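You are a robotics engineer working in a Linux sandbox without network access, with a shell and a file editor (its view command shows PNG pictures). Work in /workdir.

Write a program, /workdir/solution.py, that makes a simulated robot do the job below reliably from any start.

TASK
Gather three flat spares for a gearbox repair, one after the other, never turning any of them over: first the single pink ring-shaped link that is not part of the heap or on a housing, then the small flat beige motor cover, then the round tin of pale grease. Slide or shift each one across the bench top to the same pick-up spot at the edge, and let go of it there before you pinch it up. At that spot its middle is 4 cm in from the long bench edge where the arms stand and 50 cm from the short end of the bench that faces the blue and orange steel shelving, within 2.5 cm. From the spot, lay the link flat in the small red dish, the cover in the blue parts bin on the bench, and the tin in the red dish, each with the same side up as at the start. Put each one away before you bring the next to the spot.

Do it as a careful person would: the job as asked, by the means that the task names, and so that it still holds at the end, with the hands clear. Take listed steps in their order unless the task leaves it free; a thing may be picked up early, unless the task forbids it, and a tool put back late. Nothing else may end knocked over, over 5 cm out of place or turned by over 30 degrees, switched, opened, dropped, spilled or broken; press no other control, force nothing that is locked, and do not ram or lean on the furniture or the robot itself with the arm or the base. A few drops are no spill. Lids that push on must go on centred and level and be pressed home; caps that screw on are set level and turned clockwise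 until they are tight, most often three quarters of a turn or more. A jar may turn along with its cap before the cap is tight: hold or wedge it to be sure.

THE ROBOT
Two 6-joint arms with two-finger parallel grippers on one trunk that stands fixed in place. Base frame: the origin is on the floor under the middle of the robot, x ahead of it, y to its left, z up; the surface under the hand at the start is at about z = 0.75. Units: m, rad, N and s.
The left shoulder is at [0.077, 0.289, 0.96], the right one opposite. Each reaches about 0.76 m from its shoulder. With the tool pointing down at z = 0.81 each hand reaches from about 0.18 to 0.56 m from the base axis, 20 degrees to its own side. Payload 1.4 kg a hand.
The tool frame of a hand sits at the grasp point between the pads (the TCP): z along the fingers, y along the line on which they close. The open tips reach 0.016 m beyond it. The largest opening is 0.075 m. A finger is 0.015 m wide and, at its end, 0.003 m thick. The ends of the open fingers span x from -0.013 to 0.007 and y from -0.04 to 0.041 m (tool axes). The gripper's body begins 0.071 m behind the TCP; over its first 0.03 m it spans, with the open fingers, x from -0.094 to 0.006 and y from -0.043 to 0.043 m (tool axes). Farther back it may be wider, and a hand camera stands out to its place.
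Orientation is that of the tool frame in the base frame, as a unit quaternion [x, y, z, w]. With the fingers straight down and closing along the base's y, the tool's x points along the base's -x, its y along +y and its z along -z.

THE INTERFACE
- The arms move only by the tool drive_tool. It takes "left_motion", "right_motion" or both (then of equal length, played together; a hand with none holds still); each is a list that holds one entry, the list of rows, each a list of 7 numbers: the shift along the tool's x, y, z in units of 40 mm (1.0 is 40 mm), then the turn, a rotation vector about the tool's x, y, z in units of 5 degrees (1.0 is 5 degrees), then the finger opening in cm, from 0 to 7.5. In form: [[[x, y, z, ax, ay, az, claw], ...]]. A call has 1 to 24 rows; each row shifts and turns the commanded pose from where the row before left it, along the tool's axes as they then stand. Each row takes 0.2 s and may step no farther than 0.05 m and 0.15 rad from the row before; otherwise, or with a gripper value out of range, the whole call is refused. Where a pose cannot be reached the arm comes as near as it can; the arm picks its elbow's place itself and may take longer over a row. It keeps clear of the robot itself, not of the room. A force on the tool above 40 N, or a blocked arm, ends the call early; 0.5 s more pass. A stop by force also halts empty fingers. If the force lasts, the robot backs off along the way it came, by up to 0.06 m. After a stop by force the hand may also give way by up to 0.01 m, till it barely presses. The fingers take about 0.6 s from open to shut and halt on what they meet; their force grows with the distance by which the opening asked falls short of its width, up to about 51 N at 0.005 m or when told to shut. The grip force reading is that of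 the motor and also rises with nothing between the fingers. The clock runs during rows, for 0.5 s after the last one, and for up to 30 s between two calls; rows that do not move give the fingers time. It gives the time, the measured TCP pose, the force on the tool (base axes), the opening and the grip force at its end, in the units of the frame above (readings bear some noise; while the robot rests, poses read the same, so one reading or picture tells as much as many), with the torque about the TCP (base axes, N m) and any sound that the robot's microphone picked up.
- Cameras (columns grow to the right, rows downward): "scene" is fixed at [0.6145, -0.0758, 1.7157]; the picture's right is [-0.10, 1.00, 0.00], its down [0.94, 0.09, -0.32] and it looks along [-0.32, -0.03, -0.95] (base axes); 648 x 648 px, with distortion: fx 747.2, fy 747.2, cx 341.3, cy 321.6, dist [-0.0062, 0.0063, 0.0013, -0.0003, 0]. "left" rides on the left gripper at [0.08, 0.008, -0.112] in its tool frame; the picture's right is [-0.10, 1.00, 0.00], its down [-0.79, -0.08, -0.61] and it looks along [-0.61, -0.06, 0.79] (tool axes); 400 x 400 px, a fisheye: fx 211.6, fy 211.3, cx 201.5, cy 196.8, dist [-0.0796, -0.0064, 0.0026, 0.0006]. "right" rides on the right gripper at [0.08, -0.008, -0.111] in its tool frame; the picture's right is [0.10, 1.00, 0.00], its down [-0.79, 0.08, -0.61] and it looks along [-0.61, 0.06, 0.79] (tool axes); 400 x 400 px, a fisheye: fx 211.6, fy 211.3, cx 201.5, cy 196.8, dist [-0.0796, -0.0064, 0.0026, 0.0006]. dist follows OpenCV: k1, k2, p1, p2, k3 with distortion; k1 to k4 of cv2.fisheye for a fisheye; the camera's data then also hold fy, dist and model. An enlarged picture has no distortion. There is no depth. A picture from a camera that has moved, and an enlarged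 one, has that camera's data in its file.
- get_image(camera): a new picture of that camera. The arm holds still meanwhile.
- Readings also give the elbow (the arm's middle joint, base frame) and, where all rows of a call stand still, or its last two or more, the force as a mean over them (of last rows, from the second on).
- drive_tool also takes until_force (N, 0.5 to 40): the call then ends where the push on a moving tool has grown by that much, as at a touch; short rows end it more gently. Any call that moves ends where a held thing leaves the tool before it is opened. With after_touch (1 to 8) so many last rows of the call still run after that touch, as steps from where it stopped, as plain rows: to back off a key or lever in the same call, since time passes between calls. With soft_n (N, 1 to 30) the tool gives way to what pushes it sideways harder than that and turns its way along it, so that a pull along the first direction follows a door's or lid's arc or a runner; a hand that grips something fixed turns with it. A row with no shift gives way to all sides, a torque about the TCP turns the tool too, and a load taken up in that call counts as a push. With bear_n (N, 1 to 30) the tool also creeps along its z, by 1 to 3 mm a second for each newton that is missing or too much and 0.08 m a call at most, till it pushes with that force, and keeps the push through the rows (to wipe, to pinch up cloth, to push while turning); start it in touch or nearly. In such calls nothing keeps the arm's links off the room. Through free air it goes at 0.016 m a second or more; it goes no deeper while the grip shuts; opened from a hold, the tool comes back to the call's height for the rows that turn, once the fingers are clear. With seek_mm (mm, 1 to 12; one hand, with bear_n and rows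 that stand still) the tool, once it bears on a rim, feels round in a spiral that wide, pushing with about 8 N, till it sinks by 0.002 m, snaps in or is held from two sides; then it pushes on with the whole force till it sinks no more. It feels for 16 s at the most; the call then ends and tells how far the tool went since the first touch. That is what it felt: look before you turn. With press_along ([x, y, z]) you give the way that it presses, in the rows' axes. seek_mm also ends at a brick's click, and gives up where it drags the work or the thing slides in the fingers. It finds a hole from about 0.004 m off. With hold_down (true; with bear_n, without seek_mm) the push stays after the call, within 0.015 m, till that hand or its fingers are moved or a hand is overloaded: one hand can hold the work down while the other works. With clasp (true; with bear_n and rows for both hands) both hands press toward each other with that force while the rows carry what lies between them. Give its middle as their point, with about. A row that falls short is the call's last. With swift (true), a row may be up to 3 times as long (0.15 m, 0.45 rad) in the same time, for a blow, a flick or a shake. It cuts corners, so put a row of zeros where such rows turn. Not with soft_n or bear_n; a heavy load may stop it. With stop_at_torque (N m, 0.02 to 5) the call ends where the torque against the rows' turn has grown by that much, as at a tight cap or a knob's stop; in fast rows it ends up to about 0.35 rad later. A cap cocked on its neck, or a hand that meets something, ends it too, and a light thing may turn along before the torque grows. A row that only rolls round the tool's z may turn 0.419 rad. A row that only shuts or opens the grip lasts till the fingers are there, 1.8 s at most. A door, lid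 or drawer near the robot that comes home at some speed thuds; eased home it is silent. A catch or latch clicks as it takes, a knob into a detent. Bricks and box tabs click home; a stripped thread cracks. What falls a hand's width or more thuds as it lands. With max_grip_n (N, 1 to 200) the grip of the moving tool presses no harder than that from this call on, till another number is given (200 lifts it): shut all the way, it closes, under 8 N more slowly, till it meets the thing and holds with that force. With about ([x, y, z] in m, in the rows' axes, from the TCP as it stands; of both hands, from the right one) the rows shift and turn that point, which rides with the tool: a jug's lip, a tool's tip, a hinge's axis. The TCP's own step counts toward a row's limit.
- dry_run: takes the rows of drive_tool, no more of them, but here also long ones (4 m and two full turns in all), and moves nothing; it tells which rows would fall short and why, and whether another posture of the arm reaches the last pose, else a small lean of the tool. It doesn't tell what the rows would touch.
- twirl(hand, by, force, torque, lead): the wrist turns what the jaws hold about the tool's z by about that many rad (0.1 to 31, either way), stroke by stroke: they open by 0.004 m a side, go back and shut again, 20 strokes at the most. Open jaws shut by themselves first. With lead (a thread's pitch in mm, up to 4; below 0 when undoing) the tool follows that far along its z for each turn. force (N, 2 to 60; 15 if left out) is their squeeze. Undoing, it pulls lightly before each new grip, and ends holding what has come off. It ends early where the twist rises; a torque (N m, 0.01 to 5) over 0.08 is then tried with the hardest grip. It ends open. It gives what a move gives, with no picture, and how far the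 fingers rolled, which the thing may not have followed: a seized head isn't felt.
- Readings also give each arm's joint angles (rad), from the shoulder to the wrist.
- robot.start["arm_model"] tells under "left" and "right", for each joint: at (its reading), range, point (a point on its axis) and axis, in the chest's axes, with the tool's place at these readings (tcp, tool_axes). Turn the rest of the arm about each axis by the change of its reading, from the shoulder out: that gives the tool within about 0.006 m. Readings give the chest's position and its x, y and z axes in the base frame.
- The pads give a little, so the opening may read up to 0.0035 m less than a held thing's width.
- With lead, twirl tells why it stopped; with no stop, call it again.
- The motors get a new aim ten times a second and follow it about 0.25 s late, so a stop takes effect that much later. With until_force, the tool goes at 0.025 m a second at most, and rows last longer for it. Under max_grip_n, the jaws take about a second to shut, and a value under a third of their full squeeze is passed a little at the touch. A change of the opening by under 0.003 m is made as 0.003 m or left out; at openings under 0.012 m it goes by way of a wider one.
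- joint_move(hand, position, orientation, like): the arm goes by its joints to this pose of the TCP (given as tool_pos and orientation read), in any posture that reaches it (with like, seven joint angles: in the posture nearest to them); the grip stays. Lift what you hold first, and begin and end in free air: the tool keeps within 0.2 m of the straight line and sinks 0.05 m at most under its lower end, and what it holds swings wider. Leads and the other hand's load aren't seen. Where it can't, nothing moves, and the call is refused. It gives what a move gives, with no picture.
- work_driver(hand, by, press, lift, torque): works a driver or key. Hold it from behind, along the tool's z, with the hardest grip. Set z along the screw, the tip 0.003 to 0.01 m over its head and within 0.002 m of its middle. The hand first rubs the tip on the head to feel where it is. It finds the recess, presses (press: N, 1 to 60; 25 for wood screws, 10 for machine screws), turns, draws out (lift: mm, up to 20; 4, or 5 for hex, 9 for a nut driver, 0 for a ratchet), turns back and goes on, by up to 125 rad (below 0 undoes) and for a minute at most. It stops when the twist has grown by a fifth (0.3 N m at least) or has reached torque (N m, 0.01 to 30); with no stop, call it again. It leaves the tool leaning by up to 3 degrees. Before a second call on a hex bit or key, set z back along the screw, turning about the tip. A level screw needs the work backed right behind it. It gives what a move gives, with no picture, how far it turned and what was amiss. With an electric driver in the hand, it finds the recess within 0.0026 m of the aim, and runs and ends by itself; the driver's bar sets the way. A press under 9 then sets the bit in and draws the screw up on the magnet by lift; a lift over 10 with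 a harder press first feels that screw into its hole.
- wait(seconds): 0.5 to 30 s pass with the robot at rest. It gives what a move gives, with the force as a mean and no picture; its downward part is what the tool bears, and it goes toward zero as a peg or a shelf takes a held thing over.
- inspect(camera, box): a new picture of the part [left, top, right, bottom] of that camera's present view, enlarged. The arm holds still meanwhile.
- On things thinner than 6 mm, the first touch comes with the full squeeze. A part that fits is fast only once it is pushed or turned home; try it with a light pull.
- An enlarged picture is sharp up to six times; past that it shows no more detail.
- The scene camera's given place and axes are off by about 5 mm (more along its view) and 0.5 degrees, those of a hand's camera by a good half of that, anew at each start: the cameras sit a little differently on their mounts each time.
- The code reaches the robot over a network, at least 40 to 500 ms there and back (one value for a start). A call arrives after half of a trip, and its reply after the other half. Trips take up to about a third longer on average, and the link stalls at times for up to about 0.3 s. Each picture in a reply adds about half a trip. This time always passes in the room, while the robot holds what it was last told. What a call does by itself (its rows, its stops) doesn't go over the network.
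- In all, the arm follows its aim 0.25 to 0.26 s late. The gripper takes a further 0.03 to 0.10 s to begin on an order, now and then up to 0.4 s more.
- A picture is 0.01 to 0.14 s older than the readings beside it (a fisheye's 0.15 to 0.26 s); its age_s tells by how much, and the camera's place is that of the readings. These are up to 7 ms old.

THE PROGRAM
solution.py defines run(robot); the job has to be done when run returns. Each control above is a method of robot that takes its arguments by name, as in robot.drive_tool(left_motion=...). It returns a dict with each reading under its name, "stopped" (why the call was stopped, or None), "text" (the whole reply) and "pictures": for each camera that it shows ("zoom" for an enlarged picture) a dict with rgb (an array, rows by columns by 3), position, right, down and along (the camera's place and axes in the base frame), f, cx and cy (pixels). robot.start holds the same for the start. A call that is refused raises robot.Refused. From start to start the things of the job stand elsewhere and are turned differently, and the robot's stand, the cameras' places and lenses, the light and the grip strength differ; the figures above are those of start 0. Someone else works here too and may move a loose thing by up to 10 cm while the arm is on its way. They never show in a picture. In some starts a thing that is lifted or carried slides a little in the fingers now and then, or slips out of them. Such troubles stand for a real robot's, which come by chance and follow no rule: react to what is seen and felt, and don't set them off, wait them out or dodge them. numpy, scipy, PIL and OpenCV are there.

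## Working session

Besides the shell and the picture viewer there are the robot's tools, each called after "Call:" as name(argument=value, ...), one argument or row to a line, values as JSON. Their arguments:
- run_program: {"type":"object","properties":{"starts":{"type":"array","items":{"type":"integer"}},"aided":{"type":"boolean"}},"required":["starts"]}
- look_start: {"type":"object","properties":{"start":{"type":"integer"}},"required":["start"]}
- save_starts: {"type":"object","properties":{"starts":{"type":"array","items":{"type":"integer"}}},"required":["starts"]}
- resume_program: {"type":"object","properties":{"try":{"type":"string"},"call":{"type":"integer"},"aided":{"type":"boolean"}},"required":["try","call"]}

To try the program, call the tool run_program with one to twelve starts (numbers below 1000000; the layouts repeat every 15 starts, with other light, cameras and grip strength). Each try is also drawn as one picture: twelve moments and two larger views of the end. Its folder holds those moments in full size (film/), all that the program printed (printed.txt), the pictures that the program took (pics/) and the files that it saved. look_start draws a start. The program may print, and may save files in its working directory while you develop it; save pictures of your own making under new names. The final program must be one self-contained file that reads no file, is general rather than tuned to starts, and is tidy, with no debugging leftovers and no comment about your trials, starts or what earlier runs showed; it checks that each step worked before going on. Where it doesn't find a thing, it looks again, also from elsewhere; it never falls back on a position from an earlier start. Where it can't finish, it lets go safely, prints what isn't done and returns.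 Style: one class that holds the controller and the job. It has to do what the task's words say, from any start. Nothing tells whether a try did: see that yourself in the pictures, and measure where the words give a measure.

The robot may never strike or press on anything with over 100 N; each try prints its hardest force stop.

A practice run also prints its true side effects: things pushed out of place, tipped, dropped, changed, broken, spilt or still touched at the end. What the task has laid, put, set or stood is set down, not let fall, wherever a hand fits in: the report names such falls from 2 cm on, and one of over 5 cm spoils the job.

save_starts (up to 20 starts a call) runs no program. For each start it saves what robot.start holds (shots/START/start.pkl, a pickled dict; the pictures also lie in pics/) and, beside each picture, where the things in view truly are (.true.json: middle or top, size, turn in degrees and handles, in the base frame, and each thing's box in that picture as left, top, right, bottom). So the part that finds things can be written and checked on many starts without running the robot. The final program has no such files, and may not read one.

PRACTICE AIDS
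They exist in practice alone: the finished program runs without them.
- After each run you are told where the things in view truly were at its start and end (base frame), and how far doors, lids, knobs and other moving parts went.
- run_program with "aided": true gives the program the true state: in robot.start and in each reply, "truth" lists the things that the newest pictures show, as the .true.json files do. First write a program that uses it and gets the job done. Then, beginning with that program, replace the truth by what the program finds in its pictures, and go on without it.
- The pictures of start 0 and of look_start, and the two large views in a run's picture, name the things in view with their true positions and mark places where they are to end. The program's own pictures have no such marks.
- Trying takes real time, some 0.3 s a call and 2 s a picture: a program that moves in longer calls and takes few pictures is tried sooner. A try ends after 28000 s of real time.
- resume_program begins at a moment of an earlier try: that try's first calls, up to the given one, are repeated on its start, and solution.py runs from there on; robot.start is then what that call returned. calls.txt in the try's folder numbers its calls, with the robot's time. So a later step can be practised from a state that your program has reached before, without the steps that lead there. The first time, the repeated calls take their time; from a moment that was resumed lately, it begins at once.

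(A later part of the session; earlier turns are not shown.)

Call:
run_program(
  starts=[91,61,106,121,136,151,111,113,115,128],
  aided=true,
)

```text
start 91: the program ran to its end; ended at 514 s after 397 calls; force stops 0; side effects: none; picture: runs/023_start91/film.png
truly, at the start (base frame, m): crank link middle [0.449, -0.081, 0.752], turned 90.0 degrees; bare bench strip top [0.395, 0.3, 0.75], turned 90.0 degrees; reject dish top [0.488, -0.008, 0.754], turned -75.0 degrees; motor cover middle [0.39, -0.049, 0.756], turned -35.0 degrees; pin bin top [0.535, -0.21, 0.754], turned 101.0 degrees; grease tin middle [0.322, 0.156, 0.76], turned 157.0 degrees; pin bin middle [0.535, -0.21, 0.787], turned 101.0 degrees; reject dish middle [0.488, -0.008, 0.762], turned -75.0 degrees; rubber stamp middle [0.7, -0.32, 0.789], turned -180.0 degrees; ink pad middle [0.625, -0.425, 0.758], turned 90.0 degrees
truly, at the end (base frame, m): crank link middle [0.489, -0.033, 0.756], turned 155.0 degrees; bare bench strip top [0.395, 0.3, 0.75], turned 90.0 degrees; reject dish top [0.489, -0.005, 0.754], turned -74.0 degrees; motor cover middle [0.491, -0.219, 0.76], turned -168.0 degrees; pin bin top [0.535, -0.21, 0.754], turned 101.0 degrees; grease tin middle [0.483, 0.0, 0.764], turned 129.0 degrees; bare housing middle [0.611, 0.446, 0.761], turned 81.0 degrees; pin bin middle [0.535, -0.21, 0.787], turned 101.0 degrees
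truly, parts that move: count key slides from 0 (shut) to 2 (open) mm: -0 at the start, -0 to -0 on the way, -0 at the end; zero key slides from 0 (shut) to 2 (open) mm: -0 at the start, -0 to -0 on the way, -0 at the end; contact arm turns from -4 (shut) to 100 (open) degrees: 100 at the start, 100 to 100 on the way, 100 at the end
Trouble with the link: the right hand is held up.
The link lies in the dish.
The cover lies in the bin.
The tin lies in the dish.

start 61: the program ran to its end; ended at 441 s after 298 calls; force stops 0; side effects: none; picture: runs/023_start61/film.png
truly, at the start (base frame, m): crank link middle [0.449, -0.081, 0.752], turned 90.0 degrees; bare bench strip top [0.395, 0.3, 0.75], turned 90.0 degrees; reject dish top [0.488, -0.008, 0.754], turned -75.0 degrees; motor cover middle [0.39, -0.049, 0.756], turned -35.0 degrees; pin bin top [0.535, -0.21, 0.754], turned 101.0 degrees; grease tin middle [0.322, 0.156, 0.76], turned 158.0 degrees; reject dish middle [0.488, -0.008, 0.762], turned -75.0 degrees; pin bin middle [0.535, -0.21, 0.787], turned 101.0 degrees; marker pen middle [0.66, 0.03, 0.759], turned 102.0 degrees
truly, at the end (base frame, m): crank link middle [0.49, -0.028, 0.756], turned 5.0 degrees; bare bench strip top [0.395, 0.3, 0.75], turned 90.0 degrees; reject dish top [0.489, -0.005, 0.754], turned -74.0 degrees; motor cover middle [0.479, -0.223, 0.76], turned 11.0 degrees; pin bin top [0.535, -0.21, 0.754], turned 101.0 degrees; grease tin middle [0.485, 0.003, 0.764], turned 136.0 degrees; bare housing middle [0.611, 0.446, 0.761], turned 81.0 degrees; pin bin middle [0.535, -0.21, 0.787], turned 101.0 degrees
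truly, parts that move: count key slides from 0 (shut) to 2 (open) mm: -0 at the start, -0 to -0 on the way, -0 at the end; zero key slides from 0 (shut) to 2 (open) mm: -0 at the start, -0 to -0 on the way, -0 at the end; contact arm turns from -4 (shut) to 100 (open) degrees: 100 at the start, 100 to 100 on the way, 100 at the end
The link lies in the dish.
The cover lies in the bin.
The tin lies in the dish.

start 106: the program ran to its end; ended at 385 s after 334 calls; force stops 0; side effects: none; picture: runs/023_start106/film.png
truly, at the start (base frame, m): crank link middle [0.449, -0.081, 0.752], turned 90.0 degrees; bare bench strip top [0.395, 0.3, 0.75], turned 90.0 degrees; reject dish top [0.488, -0.008, 0.754], turned -75.0 degrees; motor cover middle [0.39, -0.049, 0.756], turned -35.0 degrees; pin bin top [0.535, -0.21, 0.754], turned 101.0 degrees; grease tin middle [0.322, 0.156, 0.76], turned 158.0 degrees; reject dish middle [0.488, -0.008, 0.762], turned -75.0 degrees; pin bin middle [0.535, -0.21, 0.787], turned 101.0 degrees
truly, at the end (base frame, m): crank link middle [0.494, -0.027, 0.756], turned 1.0 degrees; bare bench strip top [0.395, 0.3, 0.75], turned 90.0 degrees; reject dish top [0.49, -0.008, 0.754], turned -74.0 degrees; motor cover middle [0.494, -0.22, 0.76], turned 12.0 degrees; pin bin top [0.535, -0.21, 0.754], turned 101.0 degrees; grease tin middle [0.486, 0.001, 0.764], turned 105.0 degrees; bare housing middle [0.611, 0.446, 0.761], turned 81.0 degrees; pin bin middle [0.535, -0.21, 0.787], turned 101.0 degrees
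truly, parts that move: count key slides from 0 (shut) to 2 (open) mm: -0 at the start, -0 to -0 on the way, -0 at the end; zero key slides from 0 (shut) to 2 (open) mm: -0 at the start, -0 to -0 on the way, -0 at the end; contact arm turns from -4 (shut) to 100 (open) degrees: 100 at the start, 100 to 100 on the way, 100 at the end
Trouble with the tin: it is not between the fingers.
The link lies in the dish.
The cover lies in the bin.
The tin lies in the dish.

start 121: the program ran to its end; ended at 390 s after 342 calls; force stops 0; side effects: none; picture: runs/023_start121/film.png
truly, at the start (base frame, m): crank link middle [0.449, -0.081, 0.752], turned 90.0 degrees; bare bench strip top [0.395, 0.3, 0.75], turned 90.0 degrees; reject dish top [0.488, -0.008, 0.754], turned -75.0 degrees; motor cover middle [0.39, -0.049, 0.756], turned -35.0 degrees; pin bin top [0.535, -0.21, 0.754], turned 101.0 degrees; grease tin middle [0.322, 0.156, 0.76], turned 157.0 degrees; reject dish middle [0.488, -0.008, 0.762], turned -75.0 degrees; pin bin middle [0.535, -0.21, 0.787], turned 101.0 degrees
truly, at the end (base frame, m): crank link middle [0.49, -0.027, 0.756], turned 2.0 degrees; bare bench strip top [0.395, 0.3, 0.75], turned 90.0 degrees; reject dish top [0.489, -0.007, 0.754], turned -74.0 degrees; motor cover middle [0.49, -0.221, 0.76], turned 13.0 degrees; pin bin top [0.535, -0.21, 0.754], turned 101.0 degrees; grease tin middle [0.479, 0.0, 0.764], turned 120.0 degrees; bare housing middle [0.611, 0.446, 0.761], turned 81.0 degrees; pin bin middle [0.535, -0.21, 0.787], turned 101.0 degrees
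truly, parts that move: contact arm turns from -4 (shut) to 100 (open) degrees: 100 at the start, 100 to 100 on the way, 100 at the end; count key slides from 0 (shut) to 2 (open) mm: -0 at the start, -0 to -0 on the way, -0 at the end
The link lies in the dish.
The cover lies in the bin.
The tin lies in the dish.

start 136: the program ran to its end; ended at 386 s after 342 calls; force stops 0; side effects: none; picture: runs/023_start136/film.png
truly, at the start (base frame, m): crank link middle [0.449, -0.081, 0.752], turned 90.0 degrees; bare bench strip top [0.395, 0.3, 0.75], turned 90.0 degrees; reject dish top [0.488, -0.008, 0.754], turned -75.0 degrees; motor cover middle [0.39, -0.049, 0.756], turned -35.0 degrees; pin bin top [0.535, -0.21, 0.754], turned 101.0 degrees; grease tin middle [0.322, 0.156, 0.76], turned 157.0 degrees; pin bin middle [0.535, -0.21, 0.787], turned 101.0 degrees; reject dish middle [0.488, -0.008, 0.762], turned -75.0 degrees
truly, at the end (base frame, m): crank link middle [0.491, -0.027, 0.756], turned 2.0 degrees; bare bench strip top [0.395, 0.3, 0.75], turned 90.0 degrees; reject dish top [0.49, -0.006, 0.754], turned -74.0 degrees; motor cover middle [0.495, -0.22, 0.76], turned 11.0 degrees; pin bin top [0.535, -0.21, 0.754], turned 101.0 degrees; grease tin middle [0.485, 0.003, 0.764], turned 107.0 degrees; bare housing middle [0.611, 0.446, 0.761], turned 81.0 degrees; pin bin middle [0.535, -0.21, 0.787], turned 101.0 degrees
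truly, parts that move: count key slides from 0 (shut) to 2 (open) mm: -0 at the start, -0 to -0 on the way, -0 at the end; zero key slides from 0 (shut) to 2 (open) mm: -0 at the start, -0 to -0 on the way, -0 at the end; contact arm turns from -4 (shut) to 100 (open) degrees: 100 at the start, 100 to 100 on the way, 100 at the end
Trouble with the tin: the right hand stopped (stopped in row 11 (right hand): the held thing left the tool; the commanded pose is now the measured one).
The link lies in the dish.
The cover lies in the bin.
The tin lies in the dish.

start 151: the program ran to its end; ended at 450 s after 366 calls; force stops 0; side effects: none; picture: runs/023_start151/film.png
truly, at the start (base frame, m): crank link middle [0.449, -0.081, 0.752], turned 90.0 degrees; bare bench strip top [0.395, 0.3, 0.75], turned 90.0 degrees; reject dish top [0.488, -0.008, 0.754], turned -75.0 degrees; motor cover middle [0.39, -0.049, 0.756], turned -35.0 degrees; pin bin top [0.535, -0.21, 0.754], turned 101.0 degrees; grease tin middle [0.322, 0.156, 0.76], turned 158.0 degrees; reject dish middle [0.488, -0.008, 0.762], turned -75.0 degrees; pin bin middle [0.535, -0.21, 0.787], turned 101.0 degrees; marker pen middle [0.66, 0.03, 0.759], turned 102.0 degrees
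truly, at the end (base frame, m): crank link middle [0.492, -0.03, 0.756], turned 167.0 degrees; bare bench strip top [0.395, 0.3, 0.75], turned 90.0 degrees; reject dish top [0.49, -0.005, 0.754], turned -74.0 degrees; motor cover middle [0.492, -0.22, 0.76], turned -168.0 degrees; pin bin top [0.535, -0.21, 0.754], turned 101.0 degrees; grease tin middle [0.487, 0.011, 0.764], turned -103.0 degrees; bare housing middle [0.611, 0.446, 0.761], turned 81.0 degrees; pin bin middle [0.535, -0.21, 0.787], turned 101.0 degrees
truly, parts that move: count key slides from 0 (shut) to 2 (open) mm: -0 at the start, -0 to -0 on the way, -0 at the end; contact arm turns from -4 (shut) to 100 (open) degrees: 100 at the start, 100 to 100 on the way, 100 at the end
Trouble with the link: the right hand stopped (stopped in row 7 (right hand): the held thing left the tool; the commanded pose is now the measured one).
The link lies in the dish.
The cover lies in the bin.
The tin lies in the dish.

start 111: the program ran to its end; ended at 327 s after 274 calls; force stops 0; side effects: none; picture: runs/023_start111/film.png
truly, at the start (base frame, m): crank link middle [0.477, 0.056, 0.752], turned -47.0 degrees; bare bench strip top [0.445, 0.35, 0.75], turned 90.0 degrees; reject dish top [0.555, 0.071, 0.754], turned -179.0 degrees; motor cover middle [0.391, 0.071, 0.756], turned 20.0 degrees; pin bin top [0.637, -0.109, 0.754], turned 100.0 degrees; grease tin middle [0.419, 0.226, 0.76], turned -131.0 degrees; reject dish middle [0.555, 0.071, 0.762], turned -179.0 degrees; marker pen middle [0.71, 0.08, 0.759], turned 102.0 degrees
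truly, at the end (base frame, m): crank link middle [0.54, 0.071, 0.756], turned -89.0 degrees; bare bench strip top [0.445, 0.35, 0.75], turned 90.0 degrees; reject dish top [0.555, 0.071, 0.754], turned -179.0 degrees; motor cover middle [0.58, -0.134, 0.76], turned 10.0 degrees; pin bin top [0.636, -0.109, 0.754], turned 100.0 degrees; grease tin middle [0.571, 0.07, 0.764], turned -142.0 degrees
truly, parts that move: count key slides from 0 (shut) to 2 (open) mm: -0 at the start, -0 to -0 on the way, -0 at the end; contact arm turns from -4 (shut) to 100 (open) degrees: 100 at the start, 100 to 100 on the way, 100 at the end
The link lies in the dish.
The cover lies in the bin.
The tin lies in the dish.

start 113: the program ran to its end; ended at 320 s after 272 calls; force stops 0; side effects: none; picture: runs/023_start113/film.png
truly, at the start (base frame, m): crank link middle [0.37, -0.091, 0.752], turned -95.0 degrees; bare bench strip top [0.345, 0.3, 0.75], turned 90.0 degrees; reject dish top [0.455, 0.132, 0.754], turned 29.0 degrees; motor cover middle [0.265, 0.083, 0.756], turned 77.0 degrees; pin bin top [0.511, -0.14, 0.754], turned -84.0 degrees; grease tin middle [0.312, 0.195, 0.76], turned 73.0 degrees; reject dish middle [0.455, 0.132, 0.762], turned 29.0 degrees; pin bin middle [0.511, -0.14, 0.787], turned -84.0 degrees; marker pen middle [0.61, 0.03, 0.759], turned 102.0 degrees; rubber stamp middle [0.65, -0.32, 0.789], turned -180.0 degrees
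truly, at the end (base frame, m): crank link middle [0.476, 0.145, 0.756], turned -89.0 degrees; bare bench strip top [0.345, 0.3, 0.75], turned 90.0 degrees; reject dish top [0.455, 0.132, 0.754], turned 29.0 degrees; motor cover middle [0.472, -0.145, 0.76], turned 5.0 degrees; pin bin top [0.511, -0.14, 0.754], turned -84.0 degrees; grease tin middle [0.446, 0.132, 0.764], turned 37.0 degrees; bare housing middle [0.561, 0.446, 0.761], turned 81.0 degrees; ink pad middle [0.575, -0.425, 0.758], turned 90.0 degrees
truly, parts that move: contact arm turns from -4 (shut) to 100 (open) degrees: 100 at the start, 100 to 100 on the way, 100 at the end
The link lies in the dish.
The cover lies in the bin.
The tin lies in the dish.

start 115: the program ran to its end; ended at 289 s after 262 calls; force stops 0; side effects: none; picture: runs/023_start115/film.png
truly, at the start (base frame, m): crank link middle [0.344, -0.167, 0.752], turned -48.0 degrees; bare bench strip top [0.345, 0.25, 0.75], turned 90.0 degrees; reject dish top [0.471, -0.06, 0.754], turned -33.0 degrees; motor cover middle [0.262, 0.037, 0.756], turned 87.0 degrees; pin bin top [0.509, -0.246, 0.754], turned -80.0 degrees; grease tin middle [0.325, 0.059, 0.76], turned 105.0 degrees; reject dish middle [0.471, -0.06, 0.762], turned -33.0 degrees; pin bin middle [0.509, -0.246, 0.787], turned -80.0 degrees; marker pen middle [0.61, -0.02, 0.759], turned 102.0 degrees; rubber stamp middle [0.65, -0.37, 0.789], turned -180.0 degrees
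truly, at the end (base frame, m): crank link middle [0.455, -0.044, 0.756], turned 29.0 degrees; bare bench strip top [0.345, 0.25, 0.75], turned 90.0 degrees; reject dish top [0.472, -0.06, 0.754], turned -33.0 degrees; motor cover middle [0.471, -0.255, 0.76], turned 10.0 degrees; pin bin top [0.509, -0.246, 0.754], turned -80.0 degrees; grease tin middle [0.481, -0.069, 0.764], turned 42.0 degrees; pin bin middle [0.509, -0.246, 0.787], turned -80.0 degrees; bare housing middle [0.561, 0.396, 0.761], turned 81.0 degrees; ink pad middle [0.575, -0.475, 0.758], turned 90.0 degrees; bare housing middle [0.559, 0.647, 0.761], turned 94.0 degrees; screw tray middle [0.615, 0.525, 0.758], turned 93.0 degrees
The link lies in the dish.
The cover lies in the bin.
The tin lies in the dish.

start 128: the program ran to its end; ended at 326 s after 269 calls; force stops 0; side effects: none; picture: runs/023_start128/film.png
truly, at the start (base frame, m): crank link middle [0.37, -0.091, 0.752], turned -95.0 degrees; bare bench strip top [0.345, 0.3, 0.75], turned 90.0 degrees; reject dish top [0.455, 0.132, 0.754], turned 29.0 degrees; motor cover middle [0.265, 0.083, 0.756], turned 77.0 degrees; pin bin top [0.511, -0.14, 0.754], turned -84.0 degrees; grease tin middle [0.312, 0.195, 0.76], turned 73.0 degrees; reject dish middle [0.455, 0.132, 0.762], turned 29.0 degrees; marker pen middle [0.61, 0.03, 0.759], turned 102.0 degrees; bare housing middle [0.561, 0.446, 0.761], turned 81.0 degrees; ink pad middle [0.575, -0.425, 0.758], turned 90.0 degrees; pin bin middle [0.511, -0.14, 0.787], turned -84.0 degrees
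truly, at the end (base frame, m): crank link middle [0.478, 0.142, 0.756], turned -89.0 degrees; bare bench strip top [0.345, 0.3, 0.75], turned 90.0 degrees; reject dish top [0.456, 0.132, 0.754], turned 29.0 degrees; motor cover middle [0.468, -0.147, 0.76], turned 6.0 degrees; pin bin top [0.511, -0.142, 0.754], turned -84.0 degrees; grease tin middle [0.447, 0.127, 0.764], turned 94.0 degrees; bare housing middle [0.561, 0.446, 0.761], turned 81.0 degrees; ink pad middle [0.575, -0.425, 0.758], turned 90.0 degrees
truly, parts that move: count key slides from 0 (shut) to 2 (open) mm: -0 at the start, -0 to -0 on the way, -0 at the end; zero key slides from 0 (shut) to 2 (open) mm: -0 at the start, -0 to -0 on the way, -0 at the end
The link lies in the dish.
The cover lies in the bin.
The tin lies in the dish.
```

```bash
cd /workdir; python summ.py runs/023_start* 2>&1 | cut -c1-260; grep -n "held up" -B22 runs/023_start91/dev.txt | grep -v "survey\|get_image" | cut -c1-200 | head -30;  grep -n "not between" -B16 runs/023_start106/dev.txt | cut -c1-200 | head -18
```

```text
023_start106 t384 F12 | link 19,-1,z756,t0 cover -2,42,z760,t0 tin -10,-1,z764,t0 | moved dish 2/1 bin 0/0 
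     sli link err 7 lift 1 tilt 2  put link drop 0 z 756 t0/2  sli cover err 10 lift 1 tilt 1  put cover drop 2 z 760 t0/1  sli tin err 5 lift 1 tilt 0
     put tin @250 !! it is not between the fingers -> [301. -55. 760.] t0
     sli tin err 8 lift 3 tilt 0  put tin drop 0 z 764 t0/1
023_start111 t326 F13 | link 15,-0,z756,t0 cover -15,59,z760,t0 tin -16,1,z764,t0 | moved dish 0/0 bin 1/0 
     sli link err 3 lift 1 tilt 4  put link drop 4 z 756 t0/1  sli cover err 5 lift 4 tilt 0  put cover drop 0 z 760 t0/1  sli tin err 0 lift 1 tilt 1  put tin drop 2 z 764 t0/1
023_start113 t319 F11 | link 25,1,z756,t0 cover 1,-39,z760,t0 tin -8,4,z764,t0 | moved dish 0/0 bin 0/0 
     sli link err 3 lift 1 tilt 4  put link drop 1 z 756 t0/3  sli cover err 6 lift 2 tilt 2  put cover drop 4 z 760 t0/3  sli tin err 7 lift 1 tilt 1  put tin drop 2 z 764 t0/1
023_start115 t289 F12 | link -23,4,z756,t0 cover 2,-39,z760,t0 tin 12,-3,z764,t0 | moved dish 1/0 bin 0/0 
     sli link err 6 lift 0 tilt 3  put link drop 1 z 756 t0/1  sli cover err 4 lift 0 tilt 1  put cover drop 0 z 760 t0/2  sli tin err 5 lift 3 tilt 1  put tin drop 0 z 764 t0/1
023_start121 t389 F13 | link 20,-5,z756,t0 cover -2,46,z760,t0 tin -9,-8,z764,t0 | moved dish 1/1 bin 0/0 
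     sli link err 7 lift 1 tilt 2  put link drop 0 z 756 t0/1  sli cover err 8 lift 1 tilt 3  sli cover err 7 lift 2 tilt 1  put cover drop 1 z 760 t0/3  sli tin err 7 lift 1 tilt 1  put tin drop 0 z 764 t0/4
023_start128 t326 F12 | link 24,-2,z756,t0 cover 0,-43,z760,t0 tin -10,-0,z764,t0 | moved dish 1/0 bin 2/0 
     sli link err 1 lift 1 tilt 1  put link drop 0 z 756 t0/2  sli cover err 5 lift 2 tilt 2  put cover drop 0 z 760 t0/2  sli tin err 4 lift 2 tilt 1  put tin drop 0 z 764 t0/2
023_start136 t386 F13 | link 20,-5,z756,t0 cover -2,41,z760,t0 tin -10,-2,z764,t0 | moved dish 3/1 bin 0/0 
     sli link err 1 lift 4 tilt 6  put link drop 0 z 756 t0/1  sli cover err 3 lift 1 tilt 1  put cover drop 2 z 760 t0/4  sli tin err 1 lift 0 tilt 0
     put tin @247 !! the right hand stopped (stopped in row 11 (right hand): the held thing -> [366. -33. 760.] t0
     sli tin err 6 lift 0 tilt 1  put tin drop 1 z 764 t0/1
023_start151 t449 F11 | link 25,-5,z756,t0 cover -2,44,z760,t0 tin -16,2,z764,t0 | moved dish 4/1 bin 0/0 
     sli link err 2 lift 1 tilt 2
     put link @81 !! the right hand stopped (stopped in row 7 (right hand): the held thing  -> [315. -16. 752.] t0
     sli link err 4 lift 1 tilt 2  put link drop 0 z 756 t0/1  sli cover err 4 lift 1 tilt 1  put cover drop 0 z 760 t0/4  sli tin err 3 lift 2 tilt 1  put tin drop 1 z 764 t0/1
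023_start61 t440 F13 | link 22,-5,z756,t0 cover -2,57,z760,t0 tin -9,-2,z764,t0 | moved dish 3/1 bin 0/0 
     sli link err 6 lift 1 tilt 2  put link drop 0 z 756 t0/1  sli cover err 6 lift 1 tilt 2  put cover drop 1 z 760 t0/2  sli tin err 1 lift 1 tilt 2  put tin drop 0 z 764 t0/1
023_start91 t514 F12 | link 27,-8,z756,t0 cover -0,45,z760,t0 tin -6,-4,z764,t0 | moved dish 3/1 bin 0/0 
     sli link err 5 lift 1 tilt 1
     put link @79 !! the right hand is held up -> [297. -51. 776.] t3
     sli link err 6 lift 3 tilt 3  put link drop 1 z 756 t0/8  sli cover err 6 lift 1 tilt 1  put cover drop 1 z 760 t0/2  sli tin err 4 lift 0 tilt 0  put tin drop 0 z 764 t0/2
149-    101 t128 r n1 [292.2 -53.3 755.7 118 17] lag [0.9 1.8 6.1] g27.1/0 F [-1  0  2]  
150-    102 t128 r n1 [292.4 -53.4 752.1 118 17] lag [1.2 1.8 5.5] g27.1/0 F [0 1 1]  
151-    103 t129 r n1 [292.1 -53.3 750.9 118 17] lag [1.1 1.8 7.3] g27.1/1 F [-1  0  5]  
152-    104 t130 r n1 [292.1 -53.3 750.6 118 17] lag [1.1 1.9 10.0] g27.1/0 F [-1  1  6]  
153-    105 t131 r n1 [292.2 -53.3 751.2 118 17] lag [1.2 1.9 3.6] g27.1/0 F [1 0 1]  
154-   touch right dz -0.4
156-   note link () True [292.7 -59.9 750.0 101 1] d[-2.3 -5.9] cands 0.86/0.92/0.86 (0.1s)
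157-    107 t134 r n2 [290.2 -54.7 751.6 118 17] lag [-1.0 0.9 3.6] g14.3/6 F [-2 -1  1]   |link [293.0 -54.0 753.0] y91 t0
158-== carry link
159-    108 t140 r n24 [431.3 3.8 799.8 30 18] lag [-60.0 38.7 5.2] g14.3/6 F [-5 -3  1]   |link [429.0 11.0 801.0] y2 t1
160-    109 t142 r n8 [490.0 -33.7 801.0 30 18] lag [-1.3 1.1 6.4] g14.3/6 F [-7 -3  0]   |link [487.0 -25.0 802.0] y2 t1
164-   align right dish,bin,cover,tin d [-2.3 -0.0 0.8] shift [-3.1 -7.1 -1.7] turn [-3.9 -0.8  1.7]
165-   note dish (0.004,) True [484.7 -15.0 750.0 105 1] d[-4.3 -9.0] cands 0.95/1.02/0.95 (0.1s)
166-    112 t144 r n4 [488.8 -35.1 785.4 30 17] lag [-2.3 0.4 2.0] g14.3/6 F [5 4 0]   |link [488.0 -27.0 785.0] y2 t0
167-    113 t146 r n3 [493.0 -33.0 783.9 30 18] lag [0.4 2.4 10.4] g14.3/6 F [-2 -1  2]   |link [492.0 -25.0 785.0] y2 t1
168-== carry link
169-    114 t151 r n24 [318.5 -26.0 783.9 90 17] lag [27.5 28.3 14.3] g14.3/6 F [ 4  4 -2]   |link [322.0 -24.0 783.0] y63 t2
170-    115 t153 r n7 [291.3 -52.2 775.9 118 17] lag [0.2 2.1 6.3] g14.3/6 F [-2 -2  2]   |link [297.0 -51.0 776.0] y91 t3
171:  !! put_away the right hand is held up
377-   note tin () True [301.6 -54.0 750.0 113 1] d[0.6 1.0] cands 0.97/1.05/0.97 (0.0s)
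378-   hover_over right [301.6 -54.0 760.1 61 22] cost 2.8 (1.4s)
379-== pinch tin
380-   plan_approach [0.0 0.0 20.0] (0.0s)
381-    254 t292 r n1 [299.0 -57.5 793.1 61 22] lag [0.0 -1.2 0.1] g55.7/0 F [-2 -1  0]  
382-    255 t293 r n2 [299.1 -56.2 789.7 61 22] lag [-1.4 -2.0 1.1] g55.7/0 F [1 1 0]  
383-    256 t294 r n1 [300.3 -55.4 786.7 61 22] lag [-1.7 -2.6 1.3] g55.7/0 F [-1 -2  2]  
384-    257 t295 r n1 [301.0 -54.7 783.6 61 22] lag [-1.8 -2.8 1.2] g55.7/0 F [-3 -3  2]  
385-    258 t296 r n1 [302.1 -54.4 781.3 61 22] lag [-1.0 -2.9 1.9] g55.7/0 F [-1  0  2]  
386-    259 t296 r n2 [305.5 -51.5 777.5 61 22] lag [2.6 -0.2 5.2] g55.7/0 F [-1  0  3]  
387-    260 t298 r n2 [303.4 -52.9 770.9 61 22] lag [2.9 -0.2 4.4] g55.7/0 F [0 1 2]  
388-    261 t298 r n1 [302.0 -53.7 767.3 61 22] lag [2.6 -0.3 4.5] g55.7/0 F [-1 -1  3]  
389-    262 t299 r n1 [302.4 -52.8 764.4 61 22] lag [3.2 0.8 4.6] g55.7/0 F [1 0 2]  
390-    263 t300 r n1 [301.5 -54.4 760.5 61 22] lag [2.8 -0.1 3.6] g55.7/0 F [-1  0  3]  
391-    264 get_image right 
392-   note tin () False  cands 0.98/0.61/0.98 (0.0s)
393:  !! pinch it is not between the fingers
394:  !! put_away it is not between the fingers
```

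```bash
cd /workdir && ls && cat build.sh && wc -l p1_geometry.py p2_vision.py p3_job.py dev_tail.py && cat p1_geometry.py
```

```text
build.sh
cases
cstat.py
dev_tail.py
dump_align.py
ed.py
err.pkl
exp_head.py
exp_pinch.py
fitdims.py
kin.py
lib.py
mkexp.py
old_solution_012.py
p1_geometry.py
p2_before_hull.py
p2_vision.py
p3_job.py
pic.py
pics
q.py
replay.py
runs
shots
solution.py
start0
summ.py
t_align.py
t_align2.py
t_align3.py
t_bend.py
t_ch.py
t_col.py
t_corner.py
t_corner2.py
t_dark.py
t_e2.py
t_edge.py
t_err.py
t_fitpic.py
t_held.py
t_lag.py
t_link.py
t_mask.py
t_mc.py
t_mc2.py
t_note.py
t_note2.py
t_plan.py
t_rel.py
t_rel2.py
t_scene.py
t_share.py
t_slideerr.py
t_slidefit.py
t_tin.py
t_tin2.py
t_tips.py
t_touch.py
t_wedge.py
v0.py
v1.py
view
vw.py
#!/bin/bash
cd /workdir
cat p1_geometry.py <(echo) p2_vision.py <(echo) p3_job.py > lib.py
if [ "$1" = final ]; then cp lib.py solution.py; else cat lib.py dev_tail.py > solution.py; fi
python -c "import ast;ast.parse(open('solution.py').read())" && wc -l solution.py
  303 p1_geometry.py
  365 p2_vision.py
  624 p3_job.py
   86 dev_tail.py
 1378 total
"""Gather a link, a motor cover and a grease tin by way of a pick-up spot at the bench edge.

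The scene camera maps the bench. Each hand camera is fitted to that map, which tells where the
fingertips truly are. All positions are in the frame of that map.

A place (of a thing) is [x, y, z of its foot, yaw, side], where side is -1 for the mirror image.
A pose (of a hand) is [x, y, z of the fingertips, yaw, lean]. The hand's own axes are: toward the
heels of the wedge-shaped fingers, along the closing line, and up. A positive lean lifts the heels.
"""
import itertools
from types import SimpleNamespace

import cv2
import numpy as np
from scipy import ndimage
from scipy.optimize import least_squares
from scipy.spatial.transform import Rotation

# The job
ORDER = (("link", "dish"), ("cover", "bin"), ("tin", "dish"))
SPOT_FROM_EDGE = 0.04
SPOT_FROM_END = 0.50
SPOT_TOLERANCE = 0.008
STEPS_PER_SPARE = 12

# The robot and its bench; the shelving stands off the bench's end on the robot's right
BENCH_Z = 0.75
TRAVEL_Z = BENCH_Z + 0.105
FLOOR_THICKNESS = 0.004
WALL_THICKNESS = 0.003
SIDES = {"left": 1, "right": -1}
PLATE_FRONT, PLATE_TOP = 0.17, 0.895
TIP_IN_TOOL = np.array([0.0015, 0.0, 0.016])
TIP_CORNER_IN_TOOL = np.array([0.0066, 0.0, 0.0157])
SIGHT_IN_TOOL = np.array([-0.52, 0.0, 0.85])
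TIP_HALF_WIDTH, TIP_THICKNESS = 0.0055, 0.0035
HAND_TO_TOOL = np.diag([-1.0, 1.0, -1.0])
FULL_OPENING = 0.075
RELEASE_PLAY, SLIDE_PLAY = 0.006, 0.014
MAX_ROWS, MAX_SHIFT, MAX_TURN = 24, 0.045, 0.14
MAX_LAG, TOUCH_LAG = 0.016, 0.010
FREE_LAG = np.array([0.007, 0.007, 0.006, 0.03, 0.03])

# Poses of the left hand; the right hand takes their mirror images
PARK_POSE = np.array([0.25, 0.45, 0.985, 0.0, 0.0])
OVERVIEW_POSE = np.array([0.30, 0.25, 0.99, 0.0, 0.1])
LOOK_POSES = np.array([[0.29, 0.33, 0.93, 0.0, 0.0], [0.31, 0.18, 0.91, -0.3, 0.0],
                       [0.42, 0.14, 0.98, 0.0, 0.5], [0.40, 0.0, 0.91, -0.4, 0.3]])

# Planning
LEANS = np.radians([-20, -10, 0, 6, 12, 17, 22, 28])
YAWS = np.radians(np.arange(-180, 180, 15))
SKEWS = np.radians([0, -11, 11, -22, 22])
DETOURS = (0, 0.025, -0.025, 0.05, -0.05, 0.08, -0.08, 0.12, -0.12)
HOVER = 0.035
CARRY_ROOM = 0.018
RISK_LIMIT = 16.0

# Seeing: the errors (shift, turn) of a hand's pose before and after calibration, and what makes a find sure
RAW_ERROR, FINE_ERROR = (0.02, 0.08), (0.006, 0.025)
SURE_OVERLAP, SURE_SHARE = 0.72, 0.63


def rounded_box(length, width, radius, z, centre=(0.0, 0.0)):
    """Points round a level rectangle with rounded corners."""
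    corners = []
    for quarter, sign in enumerate(((1, 1), (-1, 1), (-1, -1), (1, -1))):
        angle = (np.linspace(0, 1, 7) + quarter) * np.pi / 2
        middle = np.add(centre, np.multiply(sign, [length / 2 - radius, width / 2 - radius]))
        corners.append(middle + radius * np.c_[np.cos(angle), np.sin(angle)])
    flat = np.vstack(corners)
    return np.c_[flat, np.full(len(flat), z)]


def disc(radius, z, centre=(0.0, 0.0)):
    return rounded_box(2 * radius, 2 * radius, radius, z, centre)


# size, foot, radius and height give a thing's bulk; body holds the corners of its coloured part.
# A spare is pinched across its width, turned by twist, hold ahead of its middle, with the tips at tip_height.
# The fingers come down at opening, may miss by leeway (along, across), squeeze with grip (N) and take one of
# the leans, of which lean_cost tells how much a steep one is to be avoided.
THINGS = {
    "dish": SimpleNamespace(
        size=(0.100, 0.070), foot=(0.086, 0.056), radius=0.007, height=0.025, hollow=True,
        body=np.vstack([rounded_box(0.0995, 0.0695, 0.006, 0.025), rounded_box(0.086, 0.056, 0.006, 0)])),
    "bin": SimpleNamespace(
        size=(0.200, 0.150), foot=(0.192, 0.142), radius=0.007, height=0.075, hollow=True,
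        body=np.vstack([rounded_box(0.199, 0.149, 0.006, 0.075), rounded_box(0.191, 0.141, 0.006, 0)])),
    "link": SimpleNamespace(
        size=(0.030, 0.0166), foot=(0.030, 0.0166), radius=0.004, height=0.003, hollow=False,
        body=np.vstack([disc(0.0039, 0.0015, (-0.0109, 0.0044)), disc(0.0027, 0.0015, (0.0121, 0.0056)),
                        disc(0.0074, 0.0015, (0.0030, -0.0009)), disc(0.0074, 0.0015, (0.0052, 0.0007))]),
        twist=0.25, hold=0.004, tip_height=0.0, opening=0.028, leeway=(0.002, 0.004), grip=5, lean_cost=15.0,
        leans=LEANS[:-1]),
    "cover": SimpleNamespace(
        size=(0.056, 0.036), foot=(0.056, 0.036), radius=0.004, height=0.012, hollow=False,
        body=np.vstack([rounded_box(0.052, 0.035, 0.002, z) for z in (0.0045, 0.012)]),
        twist=0.0, hold=0.0, tip_height=0.003, opening=0.052, leeway=(0.006, 0.006), grip=6, lean_cost=2.0,
        leans=LEANS),
    "tin": SimpleNamespace(
        size=(0.042, 0.042), foot=(0.042, 0.042), radius=0.021, height=0.020, hollow=False,
        body=disc(0.020, 0.0194),
        twist=0.0, hold=0.0, tip_height=0.008, opening=0.056, leeway=(0.004, 0.005), grip=7, lean_cost=2.0,
        leans=LEANS),
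}
DISH_FLOOR, DISH_MOUTH = rounded_box(0.086, 0.056, 0.006, 0.006), rounded_box(0.092, 0.062, 0.006, 0.025)


# ---------------------------------------------------------------- geometry

def wrap(angle):
    return (angle + np.pi) % (2 * np.pi) - np.pi


def heading(yaw):
    return np.stack([np.cos(yaw), np.sin(yaw)], axis=-1)


def distance(a, b):
    """The level distance between two points, places or poses."""
    return float(np.hypot(a[0] - b[0], a[1] - b[1]))


def at_height(pose, z):
    return np.r_[pose[:2], z, pose[3:]]


def raised(pose, by):
    return at_height(pose, pose[2] + by)


def put(points, place):
    """Points of a thing, from its own frame to the map."""
    cos, sin = heading(place[3])
    return (points * [1, place[4], 1]) @ np.array([[cos, sin, 0], [-sin, cos, 0], [0, 0, 1]]) + place[:3]


def hand_axes(poses):
    """The hand's axes as matrix columns, for one pose or many."""
    return Rotation.from_euler("ZY", np.asarray(poses)[..., 3:5] * [1, -1]).as_matrix()


def finger_points(gap):
    """Points that outline the fingers, in the hand's axes."""
    points = []
    for up in (0, 0.005, 0.010, 0.015, 0.021, 0.028, 0.036, 0.045, 0.055, 0.066, 0.082):
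        heel = np.interp(up, (0, 0.045, 0.057, 0.066), (TIP_HALF_WIDTH, 0.048, 0.064, 0.096))
        thickness = np.interp(up, (0, 0.027, 0.066, 0.082), (0.003, 0.0075, 0.029, 0.034))
        for ahead in np.linspace(-TIP_HALF_WIDTH, heel, 2 + int(heel / 0.012)):
            for across in (gap / 2, gap / 2 + thickness):
                points += [(ahead, across, up), (ahead, -across, up)]
    return np.array(points)


def hand_points(gap):
    """Points that outline the fingers, the gripper's body and its camera, in the hand's axes."""
    body = itertools.product(np.linspace(-0.006, 0.096, 7), np.linspace(-0.047, 0.047, 7), (0.082,))
    camera = itertools.product((-0.112, -0.094, -0.075), (-0.026, 0.026), (0.122, 0.145))
    return np.vstack([finger_points(gap), *body, *camera])


def in_hand(pose, place):
    """A place as seen from the fingertips, in level axes that turn with the hand."""
    cos, sin = heading(pose[3])
    x, y, z = place[:3] - pose[:3]
    return np.array([x * cos + y * sin, y * cos - x * sin, z, place[3] - pose[3], place[4]])


def under_hand(pose, held):
    """The place of a held spare; the reverse of in_hand."""
    return np.r_[put(held[None, :3], np.r_[pose[:4], 1])[0], pose[3] + held[3], held[4]]


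def load_outline(poses, name, held):
    """For each pose, points that cover the foot of a held spare."""
    thing = THINGS[name]
    rim = rounded_box(*thing.size, thing.radius, 0)[::2]
    foot = np.vstack([rim, (rim + np.roll(rim, 1, axis=0)) / 2, rim[::2] / 2, np.zeros(3)])
    return poses[:, None, :3] + put(foot, held) @ hand_axes(poses * [1, 1, 1, 1, 0]).transpose(0, 2, 1)


def outline(poses, name, gap, held):
    """For each pose, points that outline the hand and the spare that it holds, if any."""
    points = poses[:, None, :3] + hand_points(gap) @ hand_axes(poses).transpose(0, 2, 1)
    return points if held is None else np.concatenate([points, load_outline(poses, name, held)], axis=1)


def box_distance(points, place, half_length, half_width, radius):
    """The level distance from a rounded rectangle at a place; below zero inside."""
    cos, sin = heading(place[3])
    x, y = points[..., 0] - place[0], points[..., 1] - place[1]
    along = np.abs(x * cos + y * sin) - half_length + radius
    across = np.abs(y * cos - x * sin) - half_width + radius
    return prism_distance(along, across) - radius


def prism_distance(beside, above):
    return np.hypot(np.maximum(beside, 0), np.maximum(above, 0)) + np.minimum(np.maximum(beside, above), 0)


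def lies_in(points, container, place):
    thing = THINGS[container]
    return box_distance(np.asarray(points), place, thing.size[0] / 2, thing.size[1] / 2, thing.radius) < 0


def room_for(poses, points, places):
    """For each pose, the distance of its points from the nearest thing or container wall; below zero within.

    To be safe, a container's corners count as sharp from outside and as round from inside.
    """
    room = np.full(len(poses), 0.05)
    for name, place in places.items():
        thing = THINGS[name]
        near = np.linalg.norm(poses[:, :2] - place[:2], axis=1) < thing.size[0] + 0.1
        low = points[near][:, points[..., 2].min(axis=0) < place[2] + thing.height + 0.03]
        if low.size:
            up = low[..., 2] - place[2]
            inside = (lies_in(poses[near], name, place) & thing.hollow)[:, None]
            share = np.where(inside, np.clip(up / thing.height, 0, 1), 1)
            halves = [(foot + (top - foot) * share) / 2 for foot, top in zip(thing.foot, thing.size)]
            radius = inside * thing.radius if thing.hollow else thing.radius
            beside = box_distance(low, place, *halves, radius)
            beside = np.where(inside, -beside - WALL_THICKNESS, beside)
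            room[near] = np.minimum(room[near], prism_distance(beside, up - thing.height).min(axis=1))
    return room


def has_moved(name, place, other, by):
    """Whether two places of a thing differ by more than a distance, at its middle or by a turn at its ends."""
    symmetry = {"link": 1, "tin": 0}.get(name, 2)
    turn = abs(wrap(symmetry * (place[3] - other[3]))) / max(symmetry, 1)
    return max(distance(place, other), turn * THINGS[name].size[0] / 2) > by


def pinch_pose(name, place, yaw, lean):
    """The hand's pose for pinching a spare at a place; leaning tips meet a thin one only near their low corner."""
    thing = THINGS[name]
    corner = 1.75 * TIP_HALF_WIDTH * lean - 0.001 if thing.tip_height == 0 else 0
    z = place[2] + thing.tip_height + TIP_HALF_WIDTH * abs(np.sin(lean))
    return np.r_[place[:2] + thing.hold * heading(place[3]) + corner * heading(yaw), z, yaw, lean]


def poses_over(points, yaws, lean, held):
    """The hand's poses, at each of the yaws, that bring the foot of a held spare to each of the points."""
    offsets = np.array([put(held[None, :3], np.array([0, 0, 0, yaw, 1]))[0] for yaw in yaws])
    tips = (np.atleast_2d(points)[:, None] - offsets).reshape(-1, 3)
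    return np.c_[tips, np.resize(yaws, len(tips)), np.full(len(tips), lean)]


def between(start, end, step):
    """Evenly spaced poses after start, up to end; a turn counts as much as a shift at 0.12 m."""
    change = end - start
    count = int(max(np.linalg.norm(change[:3]), 0.12 * np.linalg.norm(change[3:])) / step) + 1
    return start + np.outer(np.arange(1, count + 1) / count, change)


def shortfall(value, wanted, unit):
    """A cost that grows as a value falls short of what is wanted."""
    return (np.maximum(wanted - value, 0) / unit) ** 2


def aloft(poses):
    """Poses brought up to the height of travel, with the heels no lower than the tips."""
    return np.maximum(poses, [-np.inf, -np.inf, TRAVEL_Z, -np.inf, 0])


def arm_shape(model, chest):
    """The lengths and the wrist's limit that decide an arm's reach, from its joint model."""
    points, axes = np.array(model["point"]), np.array(model["axis"])
    wrist = points[6] + axes[6] * ((points[5] - points[6]) @ axes[6])
    links = np.array([points[3] - points[1], points[4] - points[3], wrist - points[4]])
    lengths = np.linalg.norm(links, axis=1)
    return SimpleNamespace(
        base=points[0, :2] + chest[:2],
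        shoulder=(distance(points[1], points[0]), points[1, 2] + chest[2]),
        lengths=lengths,
        wrist=HAND_TO_TOOL @ (np.array(model["tool_axes"]) @ (wrist - model["tcp"]) - TIP_IN_TOOL),
        max_bend=np.arccos(links[1] @ links[2] / lengths[1:].prod()) + model["range"][4][1] - model["at"][4])


def posture(arm, poses):
    """For each pose: the share of its full length to which an arm stretches, and its wrist's bend and roll."""
    shape, axes = arm.shape, arm.turn.T @ hand_axes(poses)
    upper, fore, last = shape.lengths
    wrist = poses[:, :3] - arm.shift + axes @ shape.wrist
    outward = wrist[:, :2] - shape.base
    radius = np.linalg.norm(outward, axis=1)
    tilt = np.arctan2((axes[:, :2, 2] * outward).sum(axis=1) / radius, axes[:, 2, 2])
    out, up = radius + last * np.sin(tilt) - shape.shoulder[0], wrist[:, 2] + last * np.cos(tilt) - shape.shoulder[1]
    span = np.hypot(out, up)
    dip = np.arccos(np.minimum((fore ** 2 + span ** 2 - upper ** 2) / (2 * fore * span), 1)) - np.arctan2(up, out)
    yaws = poses[:, 3] - np.arctan2(arm.turn[1, 0], arm.turn[0, 0])
    return span / (upper + fore), np.pi / 2 + tilt - dip, yaws - np.arctan2(outward[:, 1], outward[:, 0])


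def strain(arm, poses, rise):
    """For each pose, a cost for coming near the arm's limits: there, after a plumb rise, or aloft."""
    stretch, _, roll = posture(arm, poses)
    bend = posture(arm, poses + [0, 0, rise, 0, 0])[1]
    return (shortfall(1 - stretch, 0.07, 0.02) + shortfall(1 - posture(arm, aloft(poses))[0], 0.04, 0.015)
            + shortfall(arm.shape.max_bend - bend, 0.13, 0.025)
            + shortfall(-np.abs(roll), -np.radians(92), np.radians(7)))
```

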